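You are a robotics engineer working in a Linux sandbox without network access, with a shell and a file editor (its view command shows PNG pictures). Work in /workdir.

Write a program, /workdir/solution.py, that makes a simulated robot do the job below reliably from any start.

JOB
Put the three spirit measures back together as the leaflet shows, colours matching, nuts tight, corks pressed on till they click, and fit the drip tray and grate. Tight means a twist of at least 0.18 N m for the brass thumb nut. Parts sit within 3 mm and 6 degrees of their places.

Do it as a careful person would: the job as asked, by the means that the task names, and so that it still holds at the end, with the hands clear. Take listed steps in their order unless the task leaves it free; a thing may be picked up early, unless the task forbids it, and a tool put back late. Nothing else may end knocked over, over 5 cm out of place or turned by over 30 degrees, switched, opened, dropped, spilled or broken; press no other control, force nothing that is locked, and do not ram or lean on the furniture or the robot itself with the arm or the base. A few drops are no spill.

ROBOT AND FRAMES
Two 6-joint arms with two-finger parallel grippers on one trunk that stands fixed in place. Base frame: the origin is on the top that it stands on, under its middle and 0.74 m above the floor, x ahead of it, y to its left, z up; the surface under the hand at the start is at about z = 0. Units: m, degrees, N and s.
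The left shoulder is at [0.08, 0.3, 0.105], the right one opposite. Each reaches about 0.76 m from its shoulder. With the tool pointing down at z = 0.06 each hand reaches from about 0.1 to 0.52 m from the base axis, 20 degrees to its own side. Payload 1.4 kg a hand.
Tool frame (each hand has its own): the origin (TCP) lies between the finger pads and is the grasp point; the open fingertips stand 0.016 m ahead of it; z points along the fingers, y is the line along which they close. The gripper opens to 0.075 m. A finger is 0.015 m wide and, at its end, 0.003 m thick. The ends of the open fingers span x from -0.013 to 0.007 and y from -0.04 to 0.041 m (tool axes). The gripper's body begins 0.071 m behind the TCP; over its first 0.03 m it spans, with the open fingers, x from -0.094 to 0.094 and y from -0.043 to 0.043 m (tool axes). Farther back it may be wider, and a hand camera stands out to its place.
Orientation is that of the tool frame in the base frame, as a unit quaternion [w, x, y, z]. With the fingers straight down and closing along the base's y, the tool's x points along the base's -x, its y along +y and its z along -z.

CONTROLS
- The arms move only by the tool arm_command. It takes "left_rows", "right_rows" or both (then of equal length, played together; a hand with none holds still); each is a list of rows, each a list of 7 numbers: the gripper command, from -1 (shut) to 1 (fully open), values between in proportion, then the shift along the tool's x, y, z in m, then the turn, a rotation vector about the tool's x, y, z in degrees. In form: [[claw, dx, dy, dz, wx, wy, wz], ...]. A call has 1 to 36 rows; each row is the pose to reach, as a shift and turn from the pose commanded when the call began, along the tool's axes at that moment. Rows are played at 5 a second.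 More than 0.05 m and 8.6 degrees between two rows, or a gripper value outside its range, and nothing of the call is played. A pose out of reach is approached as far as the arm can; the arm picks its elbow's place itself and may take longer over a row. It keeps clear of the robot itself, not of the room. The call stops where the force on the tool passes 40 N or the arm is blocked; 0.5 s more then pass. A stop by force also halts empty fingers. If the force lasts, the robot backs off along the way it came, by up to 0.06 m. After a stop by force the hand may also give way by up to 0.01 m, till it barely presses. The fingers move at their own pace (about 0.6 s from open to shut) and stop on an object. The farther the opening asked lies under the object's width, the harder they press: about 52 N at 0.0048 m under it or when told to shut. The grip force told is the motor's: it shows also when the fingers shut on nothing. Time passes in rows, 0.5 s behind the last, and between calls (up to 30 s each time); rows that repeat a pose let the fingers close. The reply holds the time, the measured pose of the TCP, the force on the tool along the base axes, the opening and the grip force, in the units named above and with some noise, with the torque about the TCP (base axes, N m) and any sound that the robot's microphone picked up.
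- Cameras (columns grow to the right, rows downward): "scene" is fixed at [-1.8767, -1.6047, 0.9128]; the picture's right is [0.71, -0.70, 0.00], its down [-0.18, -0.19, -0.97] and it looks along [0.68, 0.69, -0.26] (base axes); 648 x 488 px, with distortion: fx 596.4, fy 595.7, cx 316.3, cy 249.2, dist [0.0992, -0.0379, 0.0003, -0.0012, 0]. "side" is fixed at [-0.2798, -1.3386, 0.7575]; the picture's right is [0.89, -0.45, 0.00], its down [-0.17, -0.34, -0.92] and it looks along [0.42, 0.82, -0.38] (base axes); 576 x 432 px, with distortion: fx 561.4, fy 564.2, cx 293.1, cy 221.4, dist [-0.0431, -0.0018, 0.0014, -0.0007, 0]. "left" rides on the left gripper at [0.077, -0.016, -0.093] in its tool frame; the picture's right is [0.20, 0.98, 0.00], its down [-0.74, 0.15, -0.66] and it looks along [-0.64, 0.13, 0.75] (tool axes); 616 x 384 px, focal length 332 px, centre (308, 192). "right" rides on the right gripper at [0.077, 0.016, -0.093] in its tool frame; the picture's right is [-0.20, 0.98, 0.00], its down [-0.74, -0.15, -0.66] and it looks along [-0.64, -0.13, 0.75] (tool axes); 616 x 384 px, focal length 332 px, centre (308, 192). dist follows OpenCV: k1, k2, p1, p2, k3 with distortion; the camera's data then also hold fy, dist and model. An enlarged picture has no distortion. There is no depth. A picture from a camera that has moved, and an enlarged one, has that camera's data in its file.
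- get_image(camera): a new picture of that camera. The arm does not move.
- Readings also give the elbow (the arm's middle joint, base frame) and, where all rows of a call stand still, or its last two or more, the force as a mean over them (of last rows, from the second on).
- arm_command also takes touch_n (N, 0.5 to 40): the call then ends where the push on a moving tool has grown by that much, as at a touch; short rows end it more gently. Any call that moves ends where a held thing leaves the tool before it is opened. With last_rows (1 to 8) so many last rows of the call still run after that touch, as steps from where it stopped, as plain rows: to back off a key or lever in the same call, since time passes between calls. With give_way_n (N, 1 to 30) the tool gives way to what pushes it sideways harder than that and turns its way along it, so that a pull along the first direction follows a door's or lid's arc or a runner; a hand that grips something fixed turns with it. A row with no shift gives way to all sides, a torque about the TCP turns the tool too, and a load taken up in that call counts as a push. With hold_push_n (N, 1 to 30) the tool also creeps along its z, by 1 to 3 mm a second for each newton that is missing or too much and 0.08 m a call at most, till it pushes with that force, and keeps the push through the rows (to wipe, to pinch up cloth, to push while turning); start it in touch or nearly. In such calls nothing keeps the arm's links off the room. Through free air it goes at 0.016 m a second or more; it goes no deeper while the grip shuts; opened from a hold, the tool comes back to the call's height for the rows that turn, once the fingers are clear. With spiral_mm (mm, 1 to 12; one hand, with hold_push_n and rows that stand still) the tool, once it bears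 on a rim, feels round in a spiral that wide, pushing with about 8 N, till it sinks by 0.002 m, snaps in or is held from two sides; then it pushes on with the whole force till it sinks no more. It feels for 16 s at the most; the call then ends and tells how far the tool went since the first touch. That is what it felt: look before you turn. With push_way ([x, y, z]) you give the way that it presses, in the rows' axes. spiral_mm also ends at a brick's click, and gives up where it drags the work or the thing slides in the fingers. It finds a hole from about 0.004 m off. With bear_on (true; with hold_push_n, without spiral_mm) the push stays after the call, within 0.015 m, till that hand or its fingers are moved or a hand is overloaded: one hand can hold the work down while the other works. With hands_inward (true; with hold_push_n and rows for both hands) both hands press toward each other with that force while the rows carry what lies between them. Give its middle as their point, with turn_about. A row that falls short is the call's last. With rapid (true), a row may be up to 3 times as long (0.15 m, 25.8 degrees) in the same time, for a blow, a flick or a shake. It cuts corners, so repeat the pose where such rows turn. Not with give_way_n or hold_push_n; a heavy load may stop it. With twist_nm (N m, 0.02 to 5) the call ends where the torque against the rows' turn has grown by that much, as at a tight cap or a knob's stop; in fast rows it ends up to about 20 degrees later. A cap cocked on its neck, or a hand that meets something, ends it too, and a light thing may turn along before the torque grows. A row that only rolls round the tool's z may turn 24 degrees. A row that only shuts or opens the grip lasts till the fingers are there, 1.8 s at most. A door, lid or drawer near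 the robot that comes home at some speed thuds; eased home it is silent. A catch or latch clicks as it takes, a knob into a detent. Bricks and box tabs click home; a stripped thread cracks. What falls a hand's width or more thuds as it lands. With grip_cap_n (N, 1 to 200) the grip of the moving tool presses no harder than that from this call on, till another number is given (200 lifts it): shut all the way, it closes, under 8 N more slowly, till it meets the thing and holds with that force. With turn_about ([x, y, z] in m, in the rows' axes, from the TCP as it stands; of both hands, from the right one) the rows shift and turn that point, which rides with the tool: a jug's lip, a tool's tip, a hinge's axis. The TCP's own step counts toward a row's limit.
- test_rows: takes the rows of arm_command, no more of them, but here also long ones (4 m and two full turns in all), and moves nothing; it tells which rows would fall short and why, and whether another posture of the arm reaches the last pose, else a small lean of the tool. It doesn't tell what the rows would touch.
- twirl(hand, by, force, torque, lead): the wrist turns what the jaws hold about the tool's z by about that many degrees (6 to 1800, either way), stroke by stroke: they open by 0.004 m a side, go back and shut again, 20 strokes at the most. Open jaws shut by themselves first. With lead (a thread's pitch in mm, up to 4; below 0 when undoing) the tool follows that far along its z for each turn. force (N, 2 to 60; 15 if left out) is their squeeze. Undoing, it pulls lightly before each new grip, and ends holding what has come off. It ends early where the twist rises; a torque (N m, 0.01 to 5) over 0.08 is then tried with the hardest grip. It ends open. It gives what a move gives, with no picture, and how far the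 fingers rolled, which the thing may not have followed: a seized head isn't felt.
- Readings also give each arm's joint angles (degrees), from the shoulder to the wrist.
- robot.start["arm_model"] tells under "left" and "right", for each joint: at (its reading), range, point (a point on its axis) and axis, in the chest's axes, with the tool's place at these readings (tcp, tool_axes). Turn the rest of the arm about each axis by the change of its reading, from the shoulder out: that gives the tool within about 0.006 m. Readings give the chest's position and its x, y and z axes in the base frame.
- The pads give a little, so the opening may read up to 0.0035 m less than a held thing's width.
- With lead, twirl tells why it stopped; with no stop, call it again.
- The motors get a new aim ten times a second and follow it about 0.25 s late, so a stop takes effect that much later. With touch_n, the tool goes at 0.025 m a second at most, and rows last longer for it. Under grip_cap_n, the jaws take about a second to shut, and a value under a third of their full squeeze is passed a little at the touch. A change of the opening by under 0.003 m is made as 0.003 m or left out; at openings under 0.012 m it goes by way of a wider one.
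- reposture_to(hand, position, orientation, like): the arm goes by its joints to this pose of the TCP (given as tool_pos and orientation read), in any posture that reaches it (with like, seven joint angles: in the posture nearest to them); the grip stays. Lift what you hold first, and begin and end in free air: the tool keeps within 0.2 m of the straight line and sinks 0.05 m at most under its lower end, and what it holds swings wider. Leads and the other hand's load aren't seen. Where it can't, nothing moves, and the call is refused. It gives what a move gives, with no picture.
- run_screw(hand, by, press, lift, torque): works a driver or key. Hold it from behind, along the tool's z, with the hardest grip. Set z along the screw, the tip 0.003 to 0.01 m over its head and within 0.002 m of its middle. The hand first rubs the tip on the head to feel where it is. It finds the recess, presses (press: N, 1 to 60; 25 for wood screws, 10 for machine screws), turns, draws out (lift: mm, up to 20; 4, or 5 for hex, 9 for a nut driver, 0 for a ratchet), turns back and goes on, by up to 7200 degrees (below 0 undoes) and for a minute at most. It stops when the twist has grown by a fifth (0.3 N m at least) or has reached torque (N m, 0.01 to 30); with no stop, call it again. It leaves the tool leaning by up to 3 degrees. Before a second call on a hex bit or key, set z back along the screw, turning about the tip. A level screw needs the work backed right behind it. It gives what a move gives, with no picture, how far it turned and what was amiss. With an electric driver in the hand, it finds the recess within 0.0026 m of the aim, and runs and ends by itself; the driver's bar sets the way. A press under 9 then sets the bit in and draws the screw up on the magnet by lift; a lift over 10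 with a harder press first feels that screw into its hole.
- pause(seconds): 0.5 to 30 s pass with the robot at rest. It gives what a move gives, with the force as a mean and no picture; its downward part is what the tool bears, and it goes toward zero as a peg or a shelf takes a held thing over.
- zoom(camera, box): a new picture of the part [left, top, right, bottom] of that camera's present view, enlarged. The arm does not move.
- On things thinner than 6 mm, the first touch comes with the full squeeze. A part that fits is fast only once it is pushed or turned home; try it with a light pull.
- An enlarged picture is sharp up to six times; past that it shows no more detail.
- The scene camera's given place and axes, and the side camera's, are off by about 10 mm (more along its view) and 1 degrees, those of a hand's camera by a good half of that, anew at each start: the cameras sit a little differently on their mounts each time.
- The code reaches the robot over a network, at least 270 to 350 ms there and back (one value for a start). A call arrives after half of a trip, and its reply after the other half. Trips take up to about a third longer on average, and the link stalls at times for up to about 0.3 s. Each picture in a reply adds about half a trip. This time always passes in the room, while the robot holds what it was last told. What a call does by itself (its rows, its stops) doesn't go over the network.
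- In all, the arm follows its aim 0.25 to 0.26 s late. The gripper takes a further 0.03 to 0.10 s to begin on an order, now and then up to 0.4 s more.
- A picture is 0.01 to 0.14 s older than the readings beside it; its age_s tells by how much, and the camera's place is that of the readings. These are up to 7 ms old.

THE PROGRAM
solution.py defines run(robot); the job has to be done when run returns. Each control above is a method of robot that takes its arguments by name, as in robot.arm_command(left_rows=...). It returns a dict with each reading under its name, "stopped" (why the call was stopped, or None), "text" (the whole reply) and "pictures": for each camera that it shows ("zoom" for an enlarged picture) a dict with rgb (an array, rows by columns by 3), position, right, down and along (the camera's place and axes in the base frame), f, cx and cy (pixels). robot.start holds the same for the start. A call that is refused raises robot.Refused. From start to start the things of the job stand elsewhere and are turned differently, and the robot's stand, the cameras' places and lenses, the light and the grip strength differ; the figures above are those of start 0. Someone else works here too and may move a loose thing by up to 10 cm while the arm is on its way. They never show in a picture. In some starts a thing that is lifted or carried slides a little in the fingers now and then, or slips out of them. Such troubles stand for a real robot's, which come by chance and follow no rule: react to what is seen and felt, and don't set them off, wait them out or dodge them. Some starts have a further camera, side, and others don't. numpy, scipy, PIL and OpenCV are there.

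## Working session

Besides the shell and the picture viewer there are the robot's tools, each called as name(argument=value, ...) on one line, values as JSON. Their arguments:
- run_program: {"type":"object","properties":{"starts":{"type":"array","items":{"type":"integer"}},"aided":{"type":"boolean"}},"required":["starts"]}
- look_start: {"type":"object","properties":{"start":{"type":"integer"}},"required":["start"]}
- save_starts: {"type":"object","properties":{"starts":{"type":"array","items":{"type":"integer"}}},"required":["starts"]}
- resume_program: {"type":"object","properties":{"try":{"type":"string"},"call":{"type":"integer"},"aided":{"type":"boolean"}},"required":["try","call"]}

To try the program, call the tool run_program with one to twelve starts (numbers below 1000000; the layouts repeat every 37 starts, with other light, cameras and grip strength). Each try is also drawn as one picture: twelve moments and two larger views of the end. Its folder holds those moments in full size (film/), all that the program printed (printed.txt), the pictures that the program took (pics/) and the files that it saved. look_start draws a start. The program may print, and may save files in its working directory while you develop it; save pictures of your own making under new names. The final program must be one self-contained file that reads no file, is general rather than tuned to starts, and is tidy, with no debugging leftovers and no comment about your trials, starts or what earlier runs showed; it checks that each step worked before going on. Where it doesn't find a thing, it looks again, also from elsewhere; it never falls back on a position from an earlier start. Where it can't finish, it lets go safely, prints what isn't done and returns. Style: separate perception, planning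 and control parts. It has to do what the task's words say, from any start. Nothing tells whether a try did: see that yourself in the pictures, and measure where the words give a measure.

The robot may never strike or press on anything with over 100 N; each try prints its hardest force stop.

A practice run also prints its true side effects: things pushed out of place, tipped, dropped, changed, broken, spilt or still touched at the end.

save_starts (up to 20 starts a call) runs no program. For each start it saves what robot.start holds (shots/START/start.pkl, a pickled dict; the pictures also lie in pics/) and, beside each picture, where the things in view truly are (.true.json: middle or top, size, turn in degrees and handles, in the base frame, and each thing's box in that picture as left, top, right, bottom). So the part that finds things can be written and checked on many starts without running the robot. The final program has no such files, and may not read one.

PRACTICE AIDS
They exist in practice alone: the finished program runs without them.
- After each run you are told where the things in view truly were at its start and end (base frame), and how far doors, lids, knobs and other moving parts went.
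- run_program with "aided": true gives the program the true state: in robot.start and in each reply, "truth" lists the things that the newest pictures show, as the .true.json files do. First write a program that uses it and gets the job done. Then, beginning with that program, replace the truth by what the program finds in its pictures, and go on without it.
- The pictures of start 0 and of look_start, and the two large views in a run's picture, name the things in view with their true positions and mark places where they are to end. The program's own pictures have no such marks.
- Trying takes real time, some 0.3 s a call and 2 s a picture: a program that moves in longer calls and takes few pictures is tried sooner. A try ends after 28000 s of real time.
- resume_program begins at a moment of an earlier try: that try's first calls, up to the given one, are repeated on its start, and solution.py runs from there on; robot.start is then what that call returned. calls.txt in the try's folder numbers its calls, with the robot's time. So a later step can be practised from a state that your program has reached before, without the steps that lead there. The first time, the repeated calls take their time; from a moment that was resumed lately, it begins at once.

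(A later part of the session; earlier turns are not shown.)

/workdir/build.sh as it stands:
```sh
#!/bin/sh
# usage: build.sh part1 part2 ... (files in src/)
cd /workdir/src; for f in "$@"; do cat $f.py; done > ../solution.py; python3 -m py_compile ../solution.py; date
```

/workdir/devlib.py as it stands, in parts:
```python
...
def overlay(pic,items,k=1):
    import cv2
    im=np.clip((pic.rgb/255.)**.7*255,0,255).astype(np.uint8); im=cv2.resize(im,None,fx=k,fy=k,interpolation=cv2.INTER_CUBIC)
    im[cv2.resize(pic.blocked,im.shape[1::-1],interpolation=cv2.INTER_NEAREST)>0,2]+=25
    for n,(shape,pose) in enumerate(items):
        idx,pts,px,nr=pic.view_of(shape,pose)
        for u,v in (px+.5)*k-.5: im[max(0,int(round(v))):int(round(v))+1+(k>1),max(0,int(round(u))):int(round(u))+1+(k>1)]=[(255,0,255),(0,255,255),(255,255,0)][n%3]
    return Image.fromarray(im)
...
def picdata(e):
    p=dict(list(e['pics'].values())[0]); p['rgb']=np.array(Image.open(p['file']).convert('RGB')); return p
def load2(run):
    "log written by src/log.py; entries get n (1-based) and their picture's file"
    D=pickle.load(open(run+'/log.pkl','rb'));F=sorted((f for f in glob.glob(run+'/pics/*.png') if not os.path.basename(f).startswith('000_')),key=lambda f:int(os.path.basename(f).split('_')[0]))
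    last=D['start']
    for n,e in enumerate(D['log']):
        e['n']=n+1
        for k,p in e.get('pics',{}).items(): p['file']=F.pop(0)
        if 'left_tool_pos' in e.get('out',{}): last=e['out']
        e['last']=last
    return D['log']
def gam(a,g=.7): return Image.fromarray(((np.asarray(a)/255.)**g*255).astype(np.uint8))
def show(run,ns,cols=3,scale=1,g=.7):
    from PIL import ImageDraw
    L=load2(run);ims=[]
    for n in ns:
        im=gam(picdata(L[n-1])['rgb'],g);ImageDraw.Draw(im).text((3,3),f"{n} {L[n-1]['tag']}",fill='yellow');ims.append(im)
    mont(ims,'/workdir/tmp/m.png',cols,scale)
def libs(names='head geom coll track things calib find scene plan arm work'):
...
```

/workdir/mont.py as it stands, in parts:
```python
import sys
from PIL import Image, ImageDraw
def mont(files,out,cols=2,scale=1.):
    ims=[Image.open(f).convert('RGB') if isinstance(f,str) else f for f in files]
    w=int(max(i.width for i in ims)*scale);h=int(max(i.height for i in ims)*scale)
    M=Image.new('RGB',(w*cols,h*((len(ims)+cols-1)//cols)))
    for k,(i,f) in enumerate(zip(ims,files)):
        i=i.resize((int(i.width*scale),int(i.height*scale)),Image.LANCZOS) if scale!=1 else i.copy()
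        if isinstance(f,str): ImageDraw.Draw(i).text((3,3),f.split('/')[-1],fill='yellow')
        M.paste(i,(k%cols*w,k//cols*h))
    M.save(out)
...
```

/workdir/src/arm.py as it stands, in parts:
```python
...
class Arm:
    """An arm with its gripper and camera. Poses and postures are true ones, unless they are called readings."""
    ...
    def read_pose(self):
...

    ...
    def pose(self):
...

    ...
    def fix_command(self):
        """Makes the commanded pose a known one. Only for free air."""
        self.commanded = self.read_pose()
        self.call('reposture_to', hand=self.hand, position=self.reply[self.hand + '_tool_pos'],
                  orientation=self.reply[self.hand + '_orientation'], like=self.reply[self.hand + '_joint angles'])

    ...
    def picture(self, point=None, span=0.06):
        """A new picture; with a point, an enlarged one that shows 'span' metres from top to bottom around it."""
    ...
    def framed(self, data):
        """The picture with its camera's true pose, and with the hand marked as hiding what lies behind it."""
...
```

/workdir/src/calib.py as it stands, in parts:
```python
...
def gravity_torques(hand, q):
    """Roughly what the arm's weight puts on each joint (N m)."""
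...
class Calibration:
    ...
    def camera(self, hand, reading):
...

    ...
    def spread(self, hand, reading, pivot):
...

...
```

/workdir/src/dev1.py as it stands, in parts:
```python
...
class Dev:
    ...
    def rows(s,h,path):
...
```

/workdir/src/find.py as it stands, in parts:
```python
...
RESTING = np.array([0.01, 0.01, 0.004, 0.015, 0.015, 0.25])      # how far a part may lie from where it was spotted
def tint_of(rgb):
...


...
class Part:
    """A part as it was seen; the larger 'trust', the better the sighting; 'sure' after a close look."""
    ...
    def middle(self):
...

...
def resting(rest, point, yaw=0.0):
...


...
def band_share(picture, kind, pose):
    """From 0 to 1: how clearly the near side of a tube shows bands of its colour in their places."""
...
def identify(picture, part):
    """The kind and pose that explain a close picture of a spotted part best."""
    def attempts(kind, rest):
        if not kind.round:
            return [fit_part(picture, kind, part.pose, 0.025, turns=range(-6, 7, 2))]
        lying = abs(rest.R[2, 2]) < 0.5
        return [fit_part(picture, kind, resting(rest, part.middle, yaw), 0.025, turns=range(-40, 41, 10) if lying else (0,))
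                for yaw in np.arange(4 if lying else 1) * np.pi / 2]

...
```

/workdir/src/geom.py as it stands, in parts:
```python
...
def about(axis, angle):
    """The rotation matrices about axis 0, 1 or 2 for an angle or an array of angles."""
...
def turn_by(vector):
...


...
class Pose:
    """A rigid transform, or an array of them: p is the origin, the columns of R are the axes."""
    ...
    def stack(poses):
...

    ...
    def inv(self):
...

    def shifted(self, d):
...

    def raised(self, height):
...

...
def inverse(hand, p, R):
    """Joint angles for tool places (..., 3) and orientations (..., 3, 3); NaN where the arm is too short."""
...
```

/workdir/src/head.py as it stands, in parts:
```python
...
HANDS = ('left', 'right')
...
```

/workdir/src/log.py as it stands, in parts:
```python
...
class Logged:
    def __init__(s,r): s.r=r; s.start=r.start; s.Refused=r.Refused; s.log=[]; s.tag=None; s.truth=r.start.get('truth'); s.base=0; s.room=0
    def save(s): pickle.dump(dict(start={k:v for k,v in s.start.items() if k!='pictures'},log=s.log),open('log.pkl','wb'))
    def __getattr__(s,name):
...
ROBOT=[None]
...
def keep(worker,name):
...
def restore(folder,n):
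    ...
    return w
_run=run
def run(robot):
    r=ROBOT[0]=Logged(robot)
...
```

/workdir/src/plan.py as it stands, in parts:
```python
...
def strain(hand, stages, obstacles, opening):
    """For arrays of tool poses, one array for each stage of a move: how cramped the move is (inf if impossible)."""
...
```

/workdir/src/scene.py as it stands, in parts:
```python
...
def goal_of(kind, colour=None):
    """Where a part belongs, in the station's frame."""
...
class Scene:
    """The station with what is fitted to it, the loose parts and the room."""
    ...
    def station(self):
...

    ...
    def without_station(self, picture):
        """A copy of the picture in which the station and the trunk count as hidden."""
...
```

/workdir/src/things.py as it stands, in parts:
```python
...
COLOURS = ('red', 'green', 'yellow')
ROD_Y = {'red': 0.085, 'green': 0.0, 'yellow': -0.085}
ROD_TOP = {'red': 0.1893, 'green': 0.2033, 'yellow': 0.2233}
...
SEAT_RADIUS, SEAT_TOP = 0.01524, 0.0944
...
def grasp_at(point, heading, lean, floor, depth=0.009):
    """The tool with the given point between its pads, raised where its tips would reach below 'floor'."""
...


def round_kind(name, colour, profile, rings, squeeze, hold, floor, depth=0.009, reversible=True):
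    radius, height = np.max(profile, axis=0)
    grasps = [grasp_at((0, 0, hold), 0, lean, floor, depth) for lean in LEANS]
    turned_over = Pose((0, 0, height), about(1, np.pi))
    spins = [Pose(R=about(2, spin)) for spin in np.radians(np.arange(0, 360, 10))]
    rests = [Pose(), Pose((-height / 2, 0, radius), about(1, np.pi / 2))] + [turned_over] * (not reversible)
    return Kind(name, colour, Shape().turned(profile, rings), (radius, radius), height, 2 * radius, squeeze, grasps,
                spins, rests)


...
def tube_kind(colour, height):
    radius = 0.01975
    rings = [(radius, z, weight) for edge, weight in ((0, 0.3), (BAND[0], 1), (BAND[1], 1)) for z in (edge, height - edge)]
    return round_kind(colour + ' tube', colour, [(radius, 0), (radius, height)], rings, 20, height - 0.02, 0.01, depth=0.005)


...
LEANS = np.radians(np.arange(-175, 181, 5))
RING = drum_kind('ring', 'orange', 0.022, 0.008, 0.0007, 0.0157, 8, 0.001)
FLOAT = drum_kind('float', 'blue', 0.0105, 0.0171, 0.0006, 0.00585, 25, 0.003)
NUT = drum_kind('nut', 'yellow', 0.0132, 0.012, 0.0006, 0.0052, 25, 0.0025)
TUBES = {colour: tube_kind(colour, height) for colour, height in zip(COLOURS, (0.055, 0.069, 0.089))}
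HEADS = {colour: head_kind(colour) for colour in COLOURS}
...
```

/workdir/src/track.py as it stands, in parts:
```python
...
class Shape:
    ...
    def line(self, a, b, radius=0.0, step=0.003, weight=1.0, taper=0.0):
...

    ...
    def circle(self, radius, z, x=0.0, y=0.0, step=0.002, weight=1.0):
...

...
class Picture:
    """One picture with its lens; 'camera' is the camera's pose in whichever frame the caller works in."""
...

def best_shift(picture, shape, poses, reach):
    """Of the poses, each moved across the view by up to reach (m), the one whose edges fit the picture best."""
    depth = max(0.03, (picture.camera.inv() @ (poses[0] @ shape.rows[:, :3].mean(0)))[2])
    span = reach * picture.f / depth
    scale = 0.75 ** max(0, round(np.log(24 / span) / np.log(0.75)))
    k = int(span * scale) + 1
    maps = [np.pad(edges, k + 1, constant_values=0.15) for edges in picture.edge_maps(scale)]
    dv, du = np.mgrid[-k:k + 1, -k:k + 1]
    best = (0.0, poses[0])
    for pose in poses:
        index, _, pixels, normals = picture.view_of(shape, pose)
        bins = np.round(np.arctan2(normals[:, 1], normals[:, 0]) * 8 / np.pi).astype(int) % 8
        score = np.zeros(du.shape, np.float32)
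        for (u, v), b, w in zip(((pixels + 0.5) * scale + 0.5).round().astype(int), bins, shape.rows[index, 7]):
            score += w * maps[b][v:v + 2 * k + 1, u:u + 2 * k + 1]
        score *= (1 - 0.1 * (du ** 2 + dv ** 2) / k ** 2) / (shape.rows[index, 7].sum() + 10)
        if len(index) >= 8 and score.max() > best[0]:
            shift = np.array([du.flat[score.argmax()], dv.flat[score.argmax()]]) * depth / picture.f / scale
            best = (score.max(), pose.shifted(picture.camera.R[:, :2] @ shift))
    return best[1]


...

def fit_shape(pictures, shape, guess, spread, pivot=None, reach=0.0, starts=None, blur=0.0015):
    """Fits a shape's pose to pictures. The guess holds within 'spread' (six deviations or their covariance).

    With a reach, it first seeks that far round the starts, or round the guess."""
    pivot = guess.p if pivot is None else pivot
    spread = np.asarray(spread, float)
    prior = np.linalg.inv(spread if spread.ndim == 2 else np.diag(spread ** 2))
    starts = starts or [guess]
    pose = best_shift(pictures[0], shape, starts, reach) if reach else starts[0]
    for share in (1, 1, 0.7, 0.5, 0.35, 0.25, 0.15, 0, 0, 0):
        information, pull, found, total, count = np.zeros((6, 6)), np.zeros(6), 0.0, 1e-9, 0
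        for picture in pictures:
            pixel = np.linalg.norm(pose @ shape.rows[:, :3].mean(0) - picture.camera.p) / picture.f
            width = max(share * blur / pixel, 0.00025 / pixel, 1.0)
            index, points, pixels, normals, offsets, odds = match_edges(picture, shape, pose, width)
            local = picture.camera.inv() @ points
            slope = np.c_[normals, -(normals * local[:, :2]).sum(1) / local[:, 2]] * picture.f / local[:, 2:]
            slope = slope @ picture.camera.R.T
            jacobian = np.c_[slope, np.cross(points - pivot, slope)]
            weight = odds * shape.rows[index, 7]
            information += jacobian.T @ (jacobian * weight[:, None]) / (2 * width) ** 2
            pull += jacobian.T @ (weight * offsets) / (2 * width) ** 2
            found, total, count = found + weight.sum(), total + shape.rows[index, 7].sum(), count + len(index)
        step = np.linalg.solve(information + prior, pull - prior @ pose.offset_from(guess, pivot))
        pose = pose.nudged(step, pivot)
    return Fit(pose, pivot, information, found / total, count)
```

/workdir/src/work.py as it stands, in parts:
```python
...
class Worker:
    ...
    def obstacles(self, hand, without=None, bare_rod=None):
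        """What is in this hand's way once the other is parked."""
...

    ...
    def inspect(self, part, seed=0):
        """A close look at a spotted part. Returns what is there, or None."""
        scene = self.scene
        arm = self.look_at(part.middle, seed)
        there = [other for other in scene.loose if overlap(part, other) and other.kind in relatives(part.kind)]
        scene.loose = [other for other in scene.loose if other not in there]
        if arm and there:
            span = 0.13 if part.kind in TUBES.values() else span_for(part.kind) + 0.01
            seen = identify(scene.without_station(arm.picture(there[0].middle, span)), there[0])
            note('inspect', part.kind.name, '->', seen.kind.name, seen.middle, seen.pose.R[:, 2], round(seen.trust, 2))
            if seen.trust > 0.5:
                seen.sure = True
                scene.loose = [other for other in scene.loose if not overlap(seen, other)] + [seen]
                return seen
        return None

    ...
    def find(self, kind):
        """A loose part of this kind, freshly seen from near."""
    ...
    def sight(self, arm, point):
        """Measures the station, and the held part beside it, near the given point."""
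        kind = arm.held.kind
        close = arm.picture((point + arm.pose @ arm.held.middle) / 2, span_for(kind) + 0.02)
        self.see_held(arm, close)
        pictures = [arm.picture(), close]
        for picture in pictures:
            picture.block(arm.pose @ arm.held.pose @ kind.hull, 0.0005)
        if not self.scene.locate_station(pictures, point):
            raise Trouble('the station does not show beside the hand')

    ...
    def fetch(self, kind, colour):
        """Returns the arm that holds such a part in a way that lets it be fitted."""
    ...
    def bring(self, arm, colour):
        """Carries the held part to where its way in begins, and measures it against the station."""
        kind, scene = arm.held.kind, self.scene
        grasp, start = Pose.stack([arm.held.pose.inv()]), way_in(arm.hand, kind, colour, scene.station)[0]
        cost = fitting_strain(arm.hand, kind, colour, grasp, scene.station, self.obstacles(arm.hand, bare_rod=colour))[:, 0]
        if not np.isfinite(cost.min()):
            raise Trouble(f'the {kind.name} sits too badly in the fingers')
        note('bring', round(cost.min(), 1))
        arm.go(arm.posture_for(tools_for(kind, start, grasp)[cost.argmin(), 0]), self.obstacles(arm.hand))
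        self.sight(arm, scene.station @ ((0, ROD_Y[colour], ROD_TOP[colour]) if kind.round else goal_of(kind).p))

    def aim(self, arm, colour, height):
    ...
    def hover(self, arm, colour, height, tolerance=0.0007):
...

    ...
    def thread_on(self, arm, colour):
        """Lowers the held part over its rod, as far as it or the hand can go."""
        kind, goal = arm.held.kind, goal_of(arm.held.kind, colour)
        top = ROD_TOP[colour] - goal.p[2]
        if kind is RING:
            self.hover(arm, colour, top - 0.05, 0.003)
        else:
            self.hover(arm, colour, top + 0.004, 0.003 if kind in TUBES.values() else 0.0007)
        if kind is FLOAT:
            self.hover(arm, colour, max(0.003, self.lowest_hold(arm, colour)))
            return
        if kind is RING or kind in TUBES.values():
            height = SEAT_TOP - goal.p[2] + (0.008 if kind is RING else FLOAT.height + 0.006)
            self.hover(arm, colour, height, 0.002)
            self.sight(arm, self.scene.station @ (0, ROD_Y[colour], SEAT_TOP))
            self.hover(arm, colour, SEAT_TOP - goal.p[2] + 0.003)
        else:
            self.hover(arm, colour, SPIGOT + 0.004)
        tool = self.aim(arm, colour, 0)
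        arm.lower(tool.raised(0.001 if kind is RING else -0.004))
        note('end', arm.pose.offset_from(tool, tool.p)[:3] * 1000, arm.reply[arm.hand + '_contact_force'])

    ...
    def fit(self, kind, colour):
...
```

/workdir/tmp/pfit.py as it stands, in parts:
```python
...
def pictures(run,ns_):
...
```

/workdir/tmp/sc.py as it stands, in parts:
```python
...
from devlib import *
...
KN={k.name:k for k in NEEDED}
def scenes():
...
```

```bash
cd /workdir; python3 - <<'EOF'
s=open('devlib.py').read()
s=s.replace("    last=D['start']\n","    last=D['start'];F=F[len(F)-sum(len(e.get('pics',{})) for e in D['log']):] if not D.get('partial') else F;base=D.get('base',0)\n").replace("e['n']=n+1\n","e['n']=n+1+base\n")
s=s.replace("    return D['log']\n","    return [None]*base+D['log']\n")
open('devlib.py','w').write(s)
s=open('src/log.py').read()
s=s.replace("log=s.log),open","log=s.log,base=s.base),open")
s=s.replace("_run=run\n","""_framed=Arm.framed
def _f(a,data):
    p=_framed(a,data);r=ROBOT[0];c=a.calibration
    r.log[-1]['view']=dict(hand=a.hand,cam=(p.camera.p,p.camera.R),mount=(c.mounts[a.hand].p,c.mounts[a.hand].R),state=c.state.copy(),cov=c.covariance.copy(),tint=a.table_tint,held=a.held and (a.held.kind.name,a.held.pose.p,a.held.pose.R),blocked=cv2.imencode('.png',p.blocked)[1],reading=a.reading,gap=a.gap)
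    return p
Arm.framed=_f
_run=run
""")
open('src/log.py','w').write(s)
EOF
cat > tmp/rp.py <<'EOF'
"replay helpers: pic(run,n) -> Picture with camera; scene_at(run,n)"
from sc import *
import functools
@functools.lru_cache(None)
def LOG(run): return load2('/workdir/runs/'+run)
def pic(run,n):
    e=LOG(run)[n-1];v=e['view'];p=Picture(picdata(e),Pose(*v['cam']));p.hand=v['hand'];p.reading=v['reading'];p.tint=tint_of(p.rgb)-v['tint'];p.blocked=cv2.imdecode(v['blocked'],0);p.gap=v['gap']
    p.tool=p.camera@Pose(*v['mount']).inv();p.held=v['held'] and Part(KN[v['held'][0]],Pose(*v['held'][1:]))
    S=p.scene=Scene();S.calibration.state=v['state'].copy();S.calibration.covariance=v['cov'].copy();S.calibration.mounts[p.hand]=Pose(*v['mount'])
    return p
class U(pickle.Unpickler):
    def persistent_load(s,k):
        if k[0]=='kind': return KN[k[1]]
        if k[0]=='room': u=U(open(s.folder+'/room.pkl','rb'));return u.load()
        return globals()[k[1]] if k[0]=='class' else None
def state(run,n):
    u=U(open(f'/workdir/runs/{run}/state_{n}.pkl','rb'));u.folder='/workdir/runs/'+run;return u.load()
EOF
cat > tmp/b.py <<'EOF'
from rp import *
w=state('013_start0',339);L=LOG('013_start0');S=w.scene;I=[]
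for n in (344,347,356,379):
    e=L[n-57];a=w.arms['right'];a.reply=e['last']
    if np.linalg.norm(np.subtract(e['pics']['zoom']['position'],a.reply['right_tool_pos']))>.2: a=w.arms['left'];a.reply=e['last']
    p=S.without_station(a.framed(picdata(e)))
    g=Part(TUBES['yellow'],Pose((.306,.048,0)))
    s=identify(p,g);print(n,a.hand,s.kind.name,s.middle,s.trust)
    f=fit_shape([p],g.kind.shape,g.pose,RESTING,g.middle,.025,blur=.0012);print(f.support,f.count,band_share(p,g.kind,f.pose),f.pose.p)
    I.append(overlay(p,[(g.kind.shape,f.pose)]))
mont(I,'tmp/m.png',2,1)
EOF
python3 tmp/b.py
```

```text
344 left yellow tube [0.3071 0.0487 0.0395] 0.7122975190352566
0.7122975190352566 461 1.0 [ 0.3071  0.0488 -0.005 ]
347 left yellow tube [0.3066 0.0484 0.0398] 0.7414551812612934
0.7414551812612934 499 1.0 [ 0.3067  0.0484 -0.0047]
356 left yellow tube [0.3037 0.0488 0.0392] 0.6742918563456727
0.6742918563456727 450 1.0 [ 0.3039  0.0488 -0.0053]
379 left yellow tube [0.3056 0.05   0.0363] 0.6858155025757062
0.6858155025757062 511 1.0 [ 0.3054  0.0502 -0.0082]
```

```bash
cd /workdir; python3 - <<'EOF'
def sub(f,a,b,n=1):
    s=open(f).read(); assert a in s,(f,a); open(f,'w').write(s.replace(a,b) if n==0 else s.replace(a,b,n))
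t='src/track.py'
sub(t,'''def best_shift(picture, shape, poses, reach):
    """Of the poses, each moved across the view by up to reach (m), the one whose edges fit the picture best."""
    depth = max(0.03, (picture.camera.inv() @ (poses[0] @ shape.rows[:, :3].mean(0)))[2])
''','''def best_shift(picture, shape, poses, reach, covariance):
    """Of the poses, each moved across the view by up to reach (m), the one whose edges fit the picture best.

    Along the line of sight it is put where the covariance of its place makes it likeliest."""
    local = picture.camera.inv() @ (poses[0] @ shape.rows[:, :3].mean(0))
    depth = max(0.03, local[2])
    across = np.c_[np.eye(2), -local[:2] / depth] @ picture.camera.R.T
    to_space = covariance @ across.T @ np.linalg.inv(across @ covariance @ across.T)
''')
sub(t,"pose.shifted(picture.camera.R[:, :2] @ shift))","pose.shifted(to_space @ shift))")
sub(t,'''    prior = np.linalg.inv(spread if spread.ndim == 2 else np.diag(spread ** 2))
    starts = starts or [guess]
    pose = best_shift(pictures[0], shape, starts, reach) if reach else starts[0]
''','''    covariance = spread if spread.ndim == 2 else np.diag(spread ** 2)
    prior, pose = np.linalg.inv(covariance), best_shift(pictures[0], shape, starts or [guess], reach, covariance[:3, :3])
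    if reach > 0.015:
        pose = best_shift(pictures[0], shape, [pose], reach / 3, covariance[:3, :3])
''')
sub(t,"pivot=None, reach=0.0, starts=None","pivot=None, reach=0.003, starts=None")
sub(t,"With a reach, it first seeks that far round the starts, or round the guess.","It first seeks as far as 'reach' round the starts, or round the guess.")
t='src/things.py'
sub(t,'''def round_kind(name, colour, profile, rings, squeeze, hold, floor, depth=0.009, reversible=True):
    radius, height = np.max(profile, axis=0)
    grasps = [grasp_at((0, 0, hold), 0, lean, floor, depth) for lean in LEANS]''','''def round_kind(name, colour, profile, rings, squeeze, hold, floor, depth=0.009, reversible=True):
    radius, height = np.max(profile, axis=0)
    grasps = [grasp_at((0, 0, hold), 0, lean, floor, depth) for lean in LEANS]''')
sub(t,"radius = 0.01975","radius = 0.0195")
sub(t,"rings, 20, height - 0.02, 0.01, depth=0.005)","rings, 20, height - 0.028, 0.01, depth=0.005)")
EOF
cat > tmp/b.py <<'EOF'
from sc import *
for run,S,W in list(scenes())[:8:3]:
  S.fitted=[(k[c] if isinstance(k,dict) else k,c) for k in (RING,TUBES,HEADS,NUT) for c in COLOURS]
  for c in COLOURS:
    for h in HANDS:
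        g=S.station@goal_of(NUT,c);out=[]
        for lean in list(range(-50,0,10))+list(range(0,91,10)):
            gr=grasp_at((0,0,.006),0,np.radians(lean),.0025)
            T=Pose.stack([g@Pose(R=about(2,a))@gr for a in np.radians(np.arange(0,360,5))])
            cost=strain(h,[T,T.raised(.01)],W.obstacles(h,None,c),NUT.width+.01)
            ok=np.r_[cost,cost]<3;best=cur=0
            for o in ok: cur=cur+1 if o else 0;best=max(best,cur)
            if best: out.append('%d:%d'%(lean,5*best-5))
        print(run,c,h,' '.join(out))
EOF
python3 tmp/b.py
```

```text
_start0 red left -50:10 -40:10 -30:5 20:15 30:105 40:125 50:135 60:135 70:135 80:75 90:65
_start0 red right -50:20 -40:20 -30:15 -20:10 20:120 30:130 40:110 50:110 60:80 70:75 80:65 90:45
_start0 green left -50:5 -40:0 40:75 50:105 60:120 70:130 80:60 90:55
_start0 green right -50:20 -40:20 -30:20 -20:10 20:115 30:125 40:135 50:135 60:85 70:80 80:65 90:35
_start0 yellow left 50:15 60:60 70:65 80:50 90:50
_start0 yellow right -50:20 -40:15 -30:10 20:85 30:110 40:120 50:120 60:120 70:115 80:105 90:85
start40 red left -50:15 -40:15 -30:10 20:50 30:110 40:125 50:130 60:135 70:140 80:135 90:120
start40 red right -50:25 -40:25 -30:20 -20:15 -10:0 10:85 20:130 30:135 40:140 50:135 60:120 70:115 80:105 90:25
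start40 green left -50:5 -40:0 40:75 50:105 60:120 70:125 80:40 90:35
start40 green right -50:5 -40:5 -30:10 -20:10 20:105 30:125 40:135 50:135 60:130 70:125 80:85 90:75
start40 yellow left 60:25 70:35 80:35 90:35
start40 yellow right -50:15 -40:15 -30:5 20:60 30:110 40:120 50:130 60:105 70:100 80:90 90:75
start44 red left -50:30 -40:25 -30:25 -20:15 -10:0 10:105 20:130 30:135 40:135 50:125 60:125 70:115 80:105
start44 red right -50:5 -40:0 40:55 50:70 60:45 70:50 80:45 90:35
start44 green left -50:20 -40:20 -30:15 -20:10 20:115 30:130 40:130 50:130 60:130 70:125 80:65 90:30
start44 green right -50:10 -40:10 -30:0 30:90 40:115 50:125 60:55 70:55 80:40 90:35
start44 yellow left -50:15 -40:15 -30:10 20:60 30:105 40:120 50:130 60:100 70:95 80:65 90:50
start44 yellow right -50:15 -40:15 -30:5 20:45 30:105 40:120 50:125 60:130 70:130 80:125 90:110
```

```bash
cd /workdir; python3 - <<'EOF'
def sub(f,a,b,n=1):
    s=open(f).read(); assert a in s,(f,a); open(f,'w').write(s.replace(a,b) if n==0 else s.replace(a,b,n))
w='src/work.py'
sub(w,"        self.sight(arm, scene.station @ ((0, ROD_Y[colour], ROD_TOP[colour]) if kind.round else goal_of(kind).p))\n",
"        if kind not in TUBES.values():\n            self.sight(arm, scene.station @ ((0, ROD_Y[colour], ROD_TOP[colour]) if kind.round else goal_of(kind).p))\n")
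sub(w,"        pictures = [arm.picture(), close]\n","        pictures = [close] if close.f < 1.3 * arm.lens['f'] else [arm.picture(), close]\n")
sub(w,'''            height = SEAT_TOP - goal.p[2] + (0.008 if kind is RING else FLOAT.height + 0.006)
            self.hover(arm, colour, height, 0.002)
            self.sight(arm, self.scene.station @ (0, ROD_Y[colour], SEAT_TOP))
''','''            for height in (0.008,) if kind is RING else (FLOAT.height + 0.008, 0.005):
                self.hover(arm, colour, SEAT_TOP - goal.p[2] + height, 0.0015)
                self.sight(arm, self.scene.station @ (0, ROD_Y[colour], SEAT_TOP))
''')
sub(w,"span = 0.13 if","span = 0.16 if")
sub('src/find.py',"resting(rest, part.middle, yaw), 0.025,","resting(rest, part.middle, yaw), 0.02 + kind.height / 4,")
EOF
cat > src/e5.py <<'EOF'


def run(robot):
    import traceback
    w = restore('013_start0', 339)
    w.scene.loose = [p for p in w.scene.loose if p.kind not in TUBES.values()] + [Part(TUBES['yellow'], Pose((.314, .06, 0)))]
    try:
        w.fit(TUBES['yellow'], 'yellow'); keep(w, 'tube')
        for colour in COLOURS:
            w.scene.loose = [p for p in w.scene.loose if p.kind not in TUBES.values()]
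            w.fit(HEADS[colour], colour); keep(w, 'head ' + colour)
        w.scene.loose = [p for p in w.scene.loose if p.kind not in TUBES.values() and p.middle[1] < .45]
        arm = w.fetch(NUT, 'green'); w.bring(arm, 'green')
        top = ROD_TOP['green'] - goal_of(NUT, 'green').p[2]
        w.hover(arm, 'green', top + .004); w.hover(arm, 'green', .016); keep(w, 'nut over thread')
    except Trouble:
        traceback.print_exc()
EOF
./build.sh head geom coll track things calib find scene plan arm work e5 log
```

```text
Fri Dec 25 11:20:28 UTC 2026
```

resume_program(try="013_start0", call=339, aided=true)

```text
start 0: the program ran to its end; ended at 817 s after 154 calls; force stops 0; side effects: bank nut is still touched; picture: runs/014_start0/film.png
truly, at the start (base frame, m): orange seal ring middle [0.464, -0.259, 0.004], turned 13.0 degrees; blue float middle [0.318, 0.267, 0.009], turned 101.0 degrees; red-banded sight tube middle [0.137, -0.072, 0.028], turned 174.0 degrees; red measure head middle [0.365, -0.374, 0.01], turned -139.0 degrees; orange seal ring middle [0.479, -0.179, 0.004], turned 2.0 degrees; blue float middle [0.245, 0.231, 0.009], turned 172.0 degrees; green-banded sight tube middle [0.517, -0.114, 0.035], turned 93.0 degrees; green measure head middle [0.166, -0.251, 0.01], turned -82.0 degrees; orange seal ring middle [0.247, 0.303, 0.004], turned 6.0 degrees; blue float middle [0.435, 0.158, 0.009], turned 101.0 degrees; yellow-banded sight tube middle [0.312, 0.049, 0.045], turned 178.0 degrees; yellow measure head middle [0.18, -0.139, 0.01], turned -108.0 degrees; black drip tray middle [0.569, 0.113, 0.009], turned 59.0 degrees; steel drip grate middle [0.473, -0.464, 0.013], turned -106.0 degrees;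 brass thumb nut middle [0.159, -0.384, 0.006], turned -69.0 degrees; bottle cork middle [0.365, 0.036, 0.012], turned 90.0 degrees
truly, at the end (base frame, m): orange seal ring middle [0.345, -0.15, 0.082], turned -97.0 degrees; blue float middle [0.346, -0.235, 0.103], turned 40.0 degrees; red-banded sight tube middle [0.345, -0.065, 0.113], turned -125.0 degrees; red measure head middle [0.344, -0.065, 0.144], turned -149.0 degrees; orange seal ring middle [0.345, -0.065, 0.082], turned -107.0 degrees; blue float middle [0.345, -0.15, 0.103], turned 129.0 degrees; green-banded sight tube middle [0.346, -0.15, 0.12], turned 44.0 degrees; green measure head middle [0.345, -0.149, 0.158], turned -21.0 degrees; orange seal ring middle [0.345, -0.235, 0.082], turned 64.0 degrees; blue float middle [0.346, -0.065, 0.103], turned 121.0 degrees; yellow-banded sight tube middle [0.346, -0.235, 0.13], turned -172.0 degrees; yellow measure head middle [0.345, -0.235, 0.178], turned -97.0 degrees; black drip tray middle [0.569, 0.113, 0.009], turned 59.0 degrees; steel drip grate middle [0.473, -0.464, 0.013], turned -106.0 degrees; brass thumb nut middle [0.159, -0.384, 0.006], turned -69.0 degrees; bottle cork middle [0.365, 0.036, 0.012], turned 90.0 degrees
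.2, 2.2]
 399 end [ 3.   1.9 -2.1] [3.1, 2.2, 1.7]
 402 station right doubt [1.8 1.9 2.1] shift [ 1.2 -0.4 -0.3 -0.3 -0.1  0.1] 0.63 749
 402 check red head red [ 1.5  0.9 -1.3] [-0.012  0.502 -0.001] 0.74
== state head red call 402
 407 inspect green head -> green head [ 0.157 -0.254  0.011] [0. 0. 1.] 0.82
 407 move green head left cost 1.53 lean 40.0 None
 410 take green head left [-2.4 -1.2  1.2] 0.77
 413 gripped 0.0414 30.7 [ 0.9 -3.   0.9]
 415 held green head [-1.3  1.   0.1] [ 0.114 -0.214 -0.242] 0.7 201 gap 0.0414
 415 bring 0.7
 417 held green head [-0.658  0.697  0.833] [-0.131  0.08   0.454] 0.74 201 gap 0.0414
 418 station left doubt [2.3 2.  3.4] shift [ 1.4 -0.9  1.3 -0.1 -0.3  0.6] 0.69 1107
 419 hover 0.059 [  0.6  -0.9 -10.2] [1.5, -4.5, 1.6]
 425 hover 0.01 [-1.2 -1.7 -4.1] [2.9, -3.8, 1.4]
 431 end [-0.187 -0.467  0.325] [1.5, -3.6, 1.9]
 434 station left doubt [2.3 2.  3.1] shift [-0.4 -0.7  1.1 -0.2 -0.1  0.2] 0.63 1102
 434 check green head green [ 1.4 -1.5 -0.8] [-0.467 -0.148 -0.   ] 0.73
== state head green call 434
 438 inspect yellow head -> yellow head [ 0.17  -0.142  0.008] [0. 0. 1.] 0.86
 438 move yellow head right cost 0.55 lean 35.0 None
 442 take yellow head right [5.9 1.8 3.7] 0.73
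 450 gripped 0.0412 30.8 [0.3 1.  0.7]
 452 held yellow head [-2.   0.7  1.6] [-0.306  0.428  0.677] 0.79 213 gap 0.0412
 452 bring 0.3
 454 held yellow head [-0.079  0.256  0.032] [-0.043 -0.109  0.046] 0.71 208 gap 0.0412
 455 station right doubt [1.8 1.7 2.1] shift [ 1.6 -1.  -0.3 -0.2 -0.1 -0.1] 0.51 572
 456 hover 0.059 [-0.9 -1.4  0.1] [0.4, 0.7, 2.9]
 460 hover 0.01 [2.9 1.1 1.3] [2.9, -0.1, 2.0]
 466 end [ 3.1  0.5 -0.6] [2.0, -0.3, 3.4]
 469 station right doubt [1.8 1.7 2.1] shift [ 0.657 -0.076  0.633 -0.077 -0.082  0.174] 0.64 579
 469 check yellow head yellow [-0.456  0.045  0.163] [ 0.482  0.84  -0.   ] 0.66
== state head yellow call 469
 473 inspect nut -> nut [ 0.238 -0.441  0.006] [0. 0. 1.] 0.65
 473 move nut right cost 0.62 lean 30.0 None
 476 take nut right [-1.6  0.6  2.8] 0.74
 484 gripped 0.0258 25.2 [-0.876 -0.364 -0.784]
 486 held nut [ 0.179 -0.689  0.165] [ 0.138 -0.645 -0.35 ] 0.77 181 gap 0.0258
 486 bring 0.4
 488 held nut [ 0.073 -0.062 -0.134] [-0.038  0.142  0.081] 0.71 176 gap 0.0258
 489 station right doubt [1.8 1.7 2.1] shift [ 1.   1.1 -0.3 -0.1  0.1  0.2] 0.62 1759
 490 hover 0.039 [-0.019 -0.052 -0.31 ] [-0.5, 0.2, 1.6]
 491 hover 0.016 [-0.2 -0.1 -2.5] [1.6, -0.1, 0.8]
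== state nut over thread call 493
```

```bash
cd /workdir; grep -v "^ *[0-9]* held" runs/014_start0/printed.txt | head -32 | cut -c1-130; cat > tmp/b.py <<'EOF'
from rp import *
D=[]
for run,prev,n0 in (('013_start0','012_start0',56),('014_start0','013_start0',339)):
    w=state(prev,n0);L=[e for e in LOG(run) if e];cmd={h:w.arms[h].commanded for h in HANDS}
    for i,e in enumerate(L):
        if e['name']!='arm_command': continue
        h='left' if 'left_rows' in e['args'] else 'right';rows=e['args'][h+'_rows'];a=w.arms[h];q0=a.reading;a.reply=e['out']
        Ps=[cmd[h]@Pose(r[1:4],turn_by(np.radians(r[4:]))) for r in rows];cmd[h]=Ps[-1]
        qc=inverse(h,cmd[h].p,cmd[h].R);q=a.reading
        D.append((n0+i+1,h,qc,q,q0,cmd[h].p-a.read_pose().p,gravity_torques(h,q),len(rows)))
pickle.dump(D,open('tmp/track.pkl','wb'))
for d in D:
    if 410<d[0]<432: print(d[0],d[1],d[7],'err',np.degrees(d[2]-d[3]).round(2),'moved',np.degrees(d[3]-d[4]).round(1),(d[5]*1000).round(1),np.degrees(d[3]).round(0))
for h in HANDS:
  for j in range(6):
    X=np.array([(np.sign(d[3][j]-d[4][j]),d[6][j],np.sign(d[3][j]-d[4][j])*abs(d[6][j]),1,np.degrees(d[2][j]-d[3][j])) for d in D if d[1]==h and abs(d[3][j]-d[4][j])>.02 and np.isfinite(d[2][j])])
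    c=np.linalg.lstsq(X[:,:4],X[:,4],rcond=None)[0];print(h,j,len(X),c.round(3),np.std(X[:,4]-X[:,:4]@c).round(3),'g',X[:,1].min().round(1),X[:,1].max().round(1))
EOF
python3 tmp/b.py
```

```text
 343 inspect yellow tube -> yellow tube [0.305 0.047 0.043] [0. 0. 1.] 0.65
 343 move yellow tube right cost 0.67 lean 45.0 None
 346 take yellow tube right [ 2.4 -0.4  1.1] 0.7
 354 gripped 0.0384 16.5 [1.4 1.7 0.5]
 356 bring 0.2
 358 hover 0.141 [-1.4 -1.6 -2.4] [1.1, 0.4, 1.6]
 359 hover 0.034 [-1.2 -0.1 -0.7] [0.8, -0.3, 1.0]
 360 station right doubt [2.2 2.  2.4] shift [ 0.727 -0.538  0.791  0.009 -0.132 -0.258] 0.74 383
 361 hover 0.013 [-1.4 -1.6 -0.2] [0.4, 0.1, 1.3]
 365 station right doubt [1.2 1.  1.3] shift [-0.097 -0.953  0.378 -0.097  0.111 -0.265] 0.7 563
 366 hover 0.011 [-0.383  0.458 -0.356] [2.1, 0.7, 2.2]
 367 end [ 0.898 -0.164  0.205] [1.1, 0.2, 3.3]
 370 station right doubt [1.6 1.5 1.9] shift [ 0.319 -0.261  0.553  0.008 -0.053 -0.363] 0.73 712
 370 check yellow tube yellow [ 1.8 -0.1  0.9] [-0.3 -1.7  0. ] 0.75
== state tube call 370
 374 inspect red head -> red head [ 0.358 -0.376  0.007] [0. 0. 1.] 0.79
 374 move red head right cost 0.39 lean 30.0 None
 377 take red head right [1.5 1.8 2.2] 0.76
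 381 gripped 0.0412 30.6 [-0.7  0.4 -2.3]
 383 bring 0.2
 386 station right doubt [1.8 1.9 2.3] shift [ 2.3 -0.7 -1.1 -0.4 -0.2  0. ] 0.6 718
 387 hover 0.059 [ 0.6  1.1 -4.1] [2.1, 2.0, 0.9]
 393 hover 0.01 [4.1 0.1 1. ] [2.6, 2.2, 2.2]
 399 end [ 3.   1.9 -2.1] [3.1, 2.2, 1.7]
 402 station right doubt [1.8 1.9 2.1] shift [ 1.2 -0.4 -0.3 -0.3 -0.1  0.1] 0.63 749
 402 check red head red [ 1.5  0.9 -1.3] [-0.012  0.502 -0.001] 0.74
== state head red call 402
 407 inspect green head -> green head [ 0.157 -0.254  0.011] [0. 0. 1.] 0.82
 407 move green head left cost 1.53 lean 40.0 None
 410 take green head left [-2.4 -1.2  1.2] 0.77
 413 gripped 0.0414 30.7 [ 0.9 -3.   0.9]
 415 bring 0.7
411 left 4 err [-0.22  0.83 -0.21 -0.63  0.22 -0.15] moved [-2.1  4.3 -2.  -2.5  0.4 -1.6] [-0.8 -2.7 -5.5] [-72.  44. -24.  38. -30.  38.]
412 left 4 err [-0.28  0.79 -0.33 -0.74  0.35 -0.32] moved [-1.5  4.3 -2.1 -3.   0.8 -1.4] [-1.1 -3.3 -4.5] [-74.  48. -26.  35. -29.  37.]
413 left 1 err [-0.26  0.73 -0.33  0.08  0.31 -0.33] moved [-0.   0.1 -0.  -0.8  0.   0. ] [-1.9 -0.4 -5.4] [-74.  48. -26.  34. -29.  37.]
414 left 4 err [-0.16 -0.93 -0.28 -0.1   0.34 -0.23] moved [-0.1 -0.2 -9.7 11.1 -0.  -0.1] [-0.3 -1.8 10.4] [-74.  48. -36.  45. -29.  37.]
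416 left 11 err [ 0.31  2.94 -5.28  2.52  0.24 -0.15] moved [ 16.1  -9.5 -22.5  21.7  26.7 -35.9] [ 5.  -1.5 -0.6] [-58.  38. -58.  67.  -2.   1.]
419 left 2 err [ 0.34 -1.39  0.61 -0.76 -0.33  0.24] moved [ 0.4  0.2  4.  -2.9 -0.3  0.3] [ 1.3  2.3 10.5] [-58.  38. -54.  64.  -3.   1.]
420 left 1 err [ 0.3  -0.9   0.15 -0.69 -0.25  0.25] moved [ 0.1 -1.5  0.8 -0.7 -0.2 -0. ] [1.9 1.1 8.7] [-57.  37. -53.  63.  -3.   1.]
421 left 1 err [ 0.27 -0.7  -0.16 -0.19 -0.21  0.29] moved [ 0.  -0.1  0.2 -0.6  0.   0. ] [1.3 1.8 7.7] [-57.  37. -53.  62.  -3.   1.]
422 left 1 err [ 0.23 -0.52 -0.48  0.24 -0.18  0.23] moved [0.  0.  0.  0.  0.  0.1] [0.7 2.2 7.1] [-57.  37. -53.  62.  -3.   1.]
423 left 1 err [ 0.19 -0.3   0.49 -0.45 -0.14  0.19] moved [ 0.  -0.  -1.3  1.1  0.   0. ] [1.4 0.6 0.7] [-57.  37. -55.  64.  -3.   1.]
424 left 1 err [ 0.16 -0.25  0.29 -0.39 -0.1   0.15] moved [-0.   0.1  1.1 -0.6 -0.  -0. ] [1.3 0.3 1.4] [-57.  37. -54.  63.  -3.   1.]
425 left 6 err [ 0.21 -0.85  0.28 -0.29  0.19  0.1 ] moved [ -0.2  -6.2  22.8 -16.2  -0.2  -0.1] [1.7 2.1 6.4] [-58.  31. -31.  47.  -3.   1.]
426 left 1 err [ 0.24 -0.95  0.04 -0.03  0.27  0.15] moved [ 0.1 -0.2  0.1 -0.1 -0.1  0.1] [1.9 2.8 8.3] [-57.  30. -31.  47.  -3.   2.]
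427 left 1 err [ 0.26 -1.09 -0.19  0.21  0.34  0.32] moved [ 0.  -0.   0.   0.   0.  -0.1] [ 2.1  3.6 10.5] [-57.  30. -31.  47.  -3.   1.]
428 left 1 err [ 0.3  -1.21 -0.37  0.45  0.43  0.39] moved [-0.  -0.  -0.   0.  -0.   0.1] [ 2.3  4.5 12.1] [-57.  30. -31.  47.  -3.   1.]
429 left 1 err [ 0.32 -0.8  -0.54  0.89  0.41  0.47] moved [ 0.  -0.5 -0.  -0.2  0.1  0. ] [2.2 5.  8.6] [-57.  30. -31.  47.  -3.   1.]
430 left 1 err [ 0.28 -0.46 -0.18  0.82  0.71  0.24] moved [ 0.1 -0.1 -0.5  0.5 -0.3  0.3] [2.4 5.2 3.3] [-57.  30. -31.  47.  -3.   2.]
431 left 7 err [0.31 0.03 0.34 0.31 0.6  0.32] moved [-0.  -0.9  5.  -4.1 -0.  -0. ] [ 3.1  4.2 -3.3] [-57.  29. -26.  43.  -3.   2.]
left 0 40 [0.275 0.    0.    0.052] 0.293 g 0.0 0.0
left 1 52 [0.327 0.012 0.015 0.124] 0.609 g -0.8 11.9
left 2 53 [ 0.127  0.111  0.047 -0.666] 0.755 g 4.0 5.8
left 3 59 [ 0.328  0.089  0.08  -0.085] 0.494 g -0.1 1.1
left 4 34 [ 0.278  0.663  0.672 -0.12 ] 0.397 g -0.4 0.3
left 5 43 [ 0.236  4.565  8.449 -0.015] 0.271 g -0.0 0.0
right 0 61 [0.2   0.    0.    0.087] 0.223 g 0.0 0.0
right 1 91 [ 0.029  0.016  0.059 -0.074] 0.314 g -0.3 13.2
right 2 108 [-0.489 -0.127  0.186  0.514] 0.378 g 4.5 5.9
right 3 105 [0.104 0.039 0.269 0.071] 0.392 g -0.0 1.1
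right 4 40 [ 0.154 -0.284  1.067 -0.069] 0.206 g -0.4 0.3
right 5 64 [ 0.163 40.878 43.459  0.052] 0.26 g -0.0 0.0
```

```bash
cd /workdir; cat > tmp/b.py <<'EOF'
from rp import *
import cv2
D=[]
def qof(h,o):
    a=Arm.__new__(Arm);a.hand=h;a.reply=o;return a.reading
def collect(run,cmd,tag):
    L=[e for e in LOG(run) if e]
    for i,e in enumerate(L):
        if e['name']=='reposture_to':
            w_,x,y,z=e['args']['orientation'];cmd[e['args']['hand']]=Pose(e['args']['position'],Rotation.from_quat([x,y,z,w_]).as_matrix())
        if e['name']!='arm_command': continue
        for h in HANDS:
            if h+'_rows' not in e['args'] or h not in cmd: continue
            rows=e['args'][h+'_rows'];Ps=[cmd[h]]+[cmd[h]@Pose(r[1:4],turn_by(np.radians(r[4:]))) for r in rows];cmd[h]=Ps[-1]
            if e['out']['stopped'] or 'out of reach' in e['out']['text']: del cmd[h];continue
            if len(rows)<4: continue
            Q=np.array([inverse(h,p.p,p.R) for p in Ps]);q=qof(h,e['out'])
            if not np.isfinite(Q).all() or Q[-1,2]<-.9: continue
            g=gravity_torques(h,q)
            for j in range(6):
                d=np.diff(Q[-4:,j])
                if abs(d.sum())>.045 and (np.sign(d)==np.sign(d[0])).all(): D.append((tag,h,j,np.sign(d[0]),g[j],np.degrees(Q[-1,j]-q[j]),abs(d[-1])))
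for run,prev,n0 in (('013_start0','012_start0',56),('014_start0','013_start0',339)):
    w=state(prev,n0);collect(run,{h:w.arms[h].commanded for h in HANDS},0)
collect('012_start0',{},0)
for s in (38,39,40,41,42,44,46): collect(f'011_start{s}',{},s)
im=np.full((900,1500,3),255,np.uint8)
for tag,h,j,s,g,e,v in D:
    x0=(j%3)*500;y0=(j//3)*450+225;gs=[1,14,7,1.5,.6,.1][j]
    x=x0+20+int(460*(abs(g)/gs if j not in(0,5) else v/.08));cv2.circle(im,(x,y0-int(e*150)),3,((255,0,0) if h=='left' else (0,0,255)) if tag==0 else ((0,200,0) if h=='left' else (0,160,255)),-1 if s>0 else 1)
for j in range(6):
    for k in (-1,-.5,0,.5,1): cv2.line(im,((j%3)*500+20,(j//3)*450+225-int(k*150)),((j%3)*500+480,(j//3)*450+225-int(k*150)),(150,150,150))
Image.fromarray(im[...,::-1]).save('tmp/m.png');pickle.dump(D,open('tmp/track.pkl','wb'))
EOF
python3 tmp/b.py
```

```text
(no output)
```

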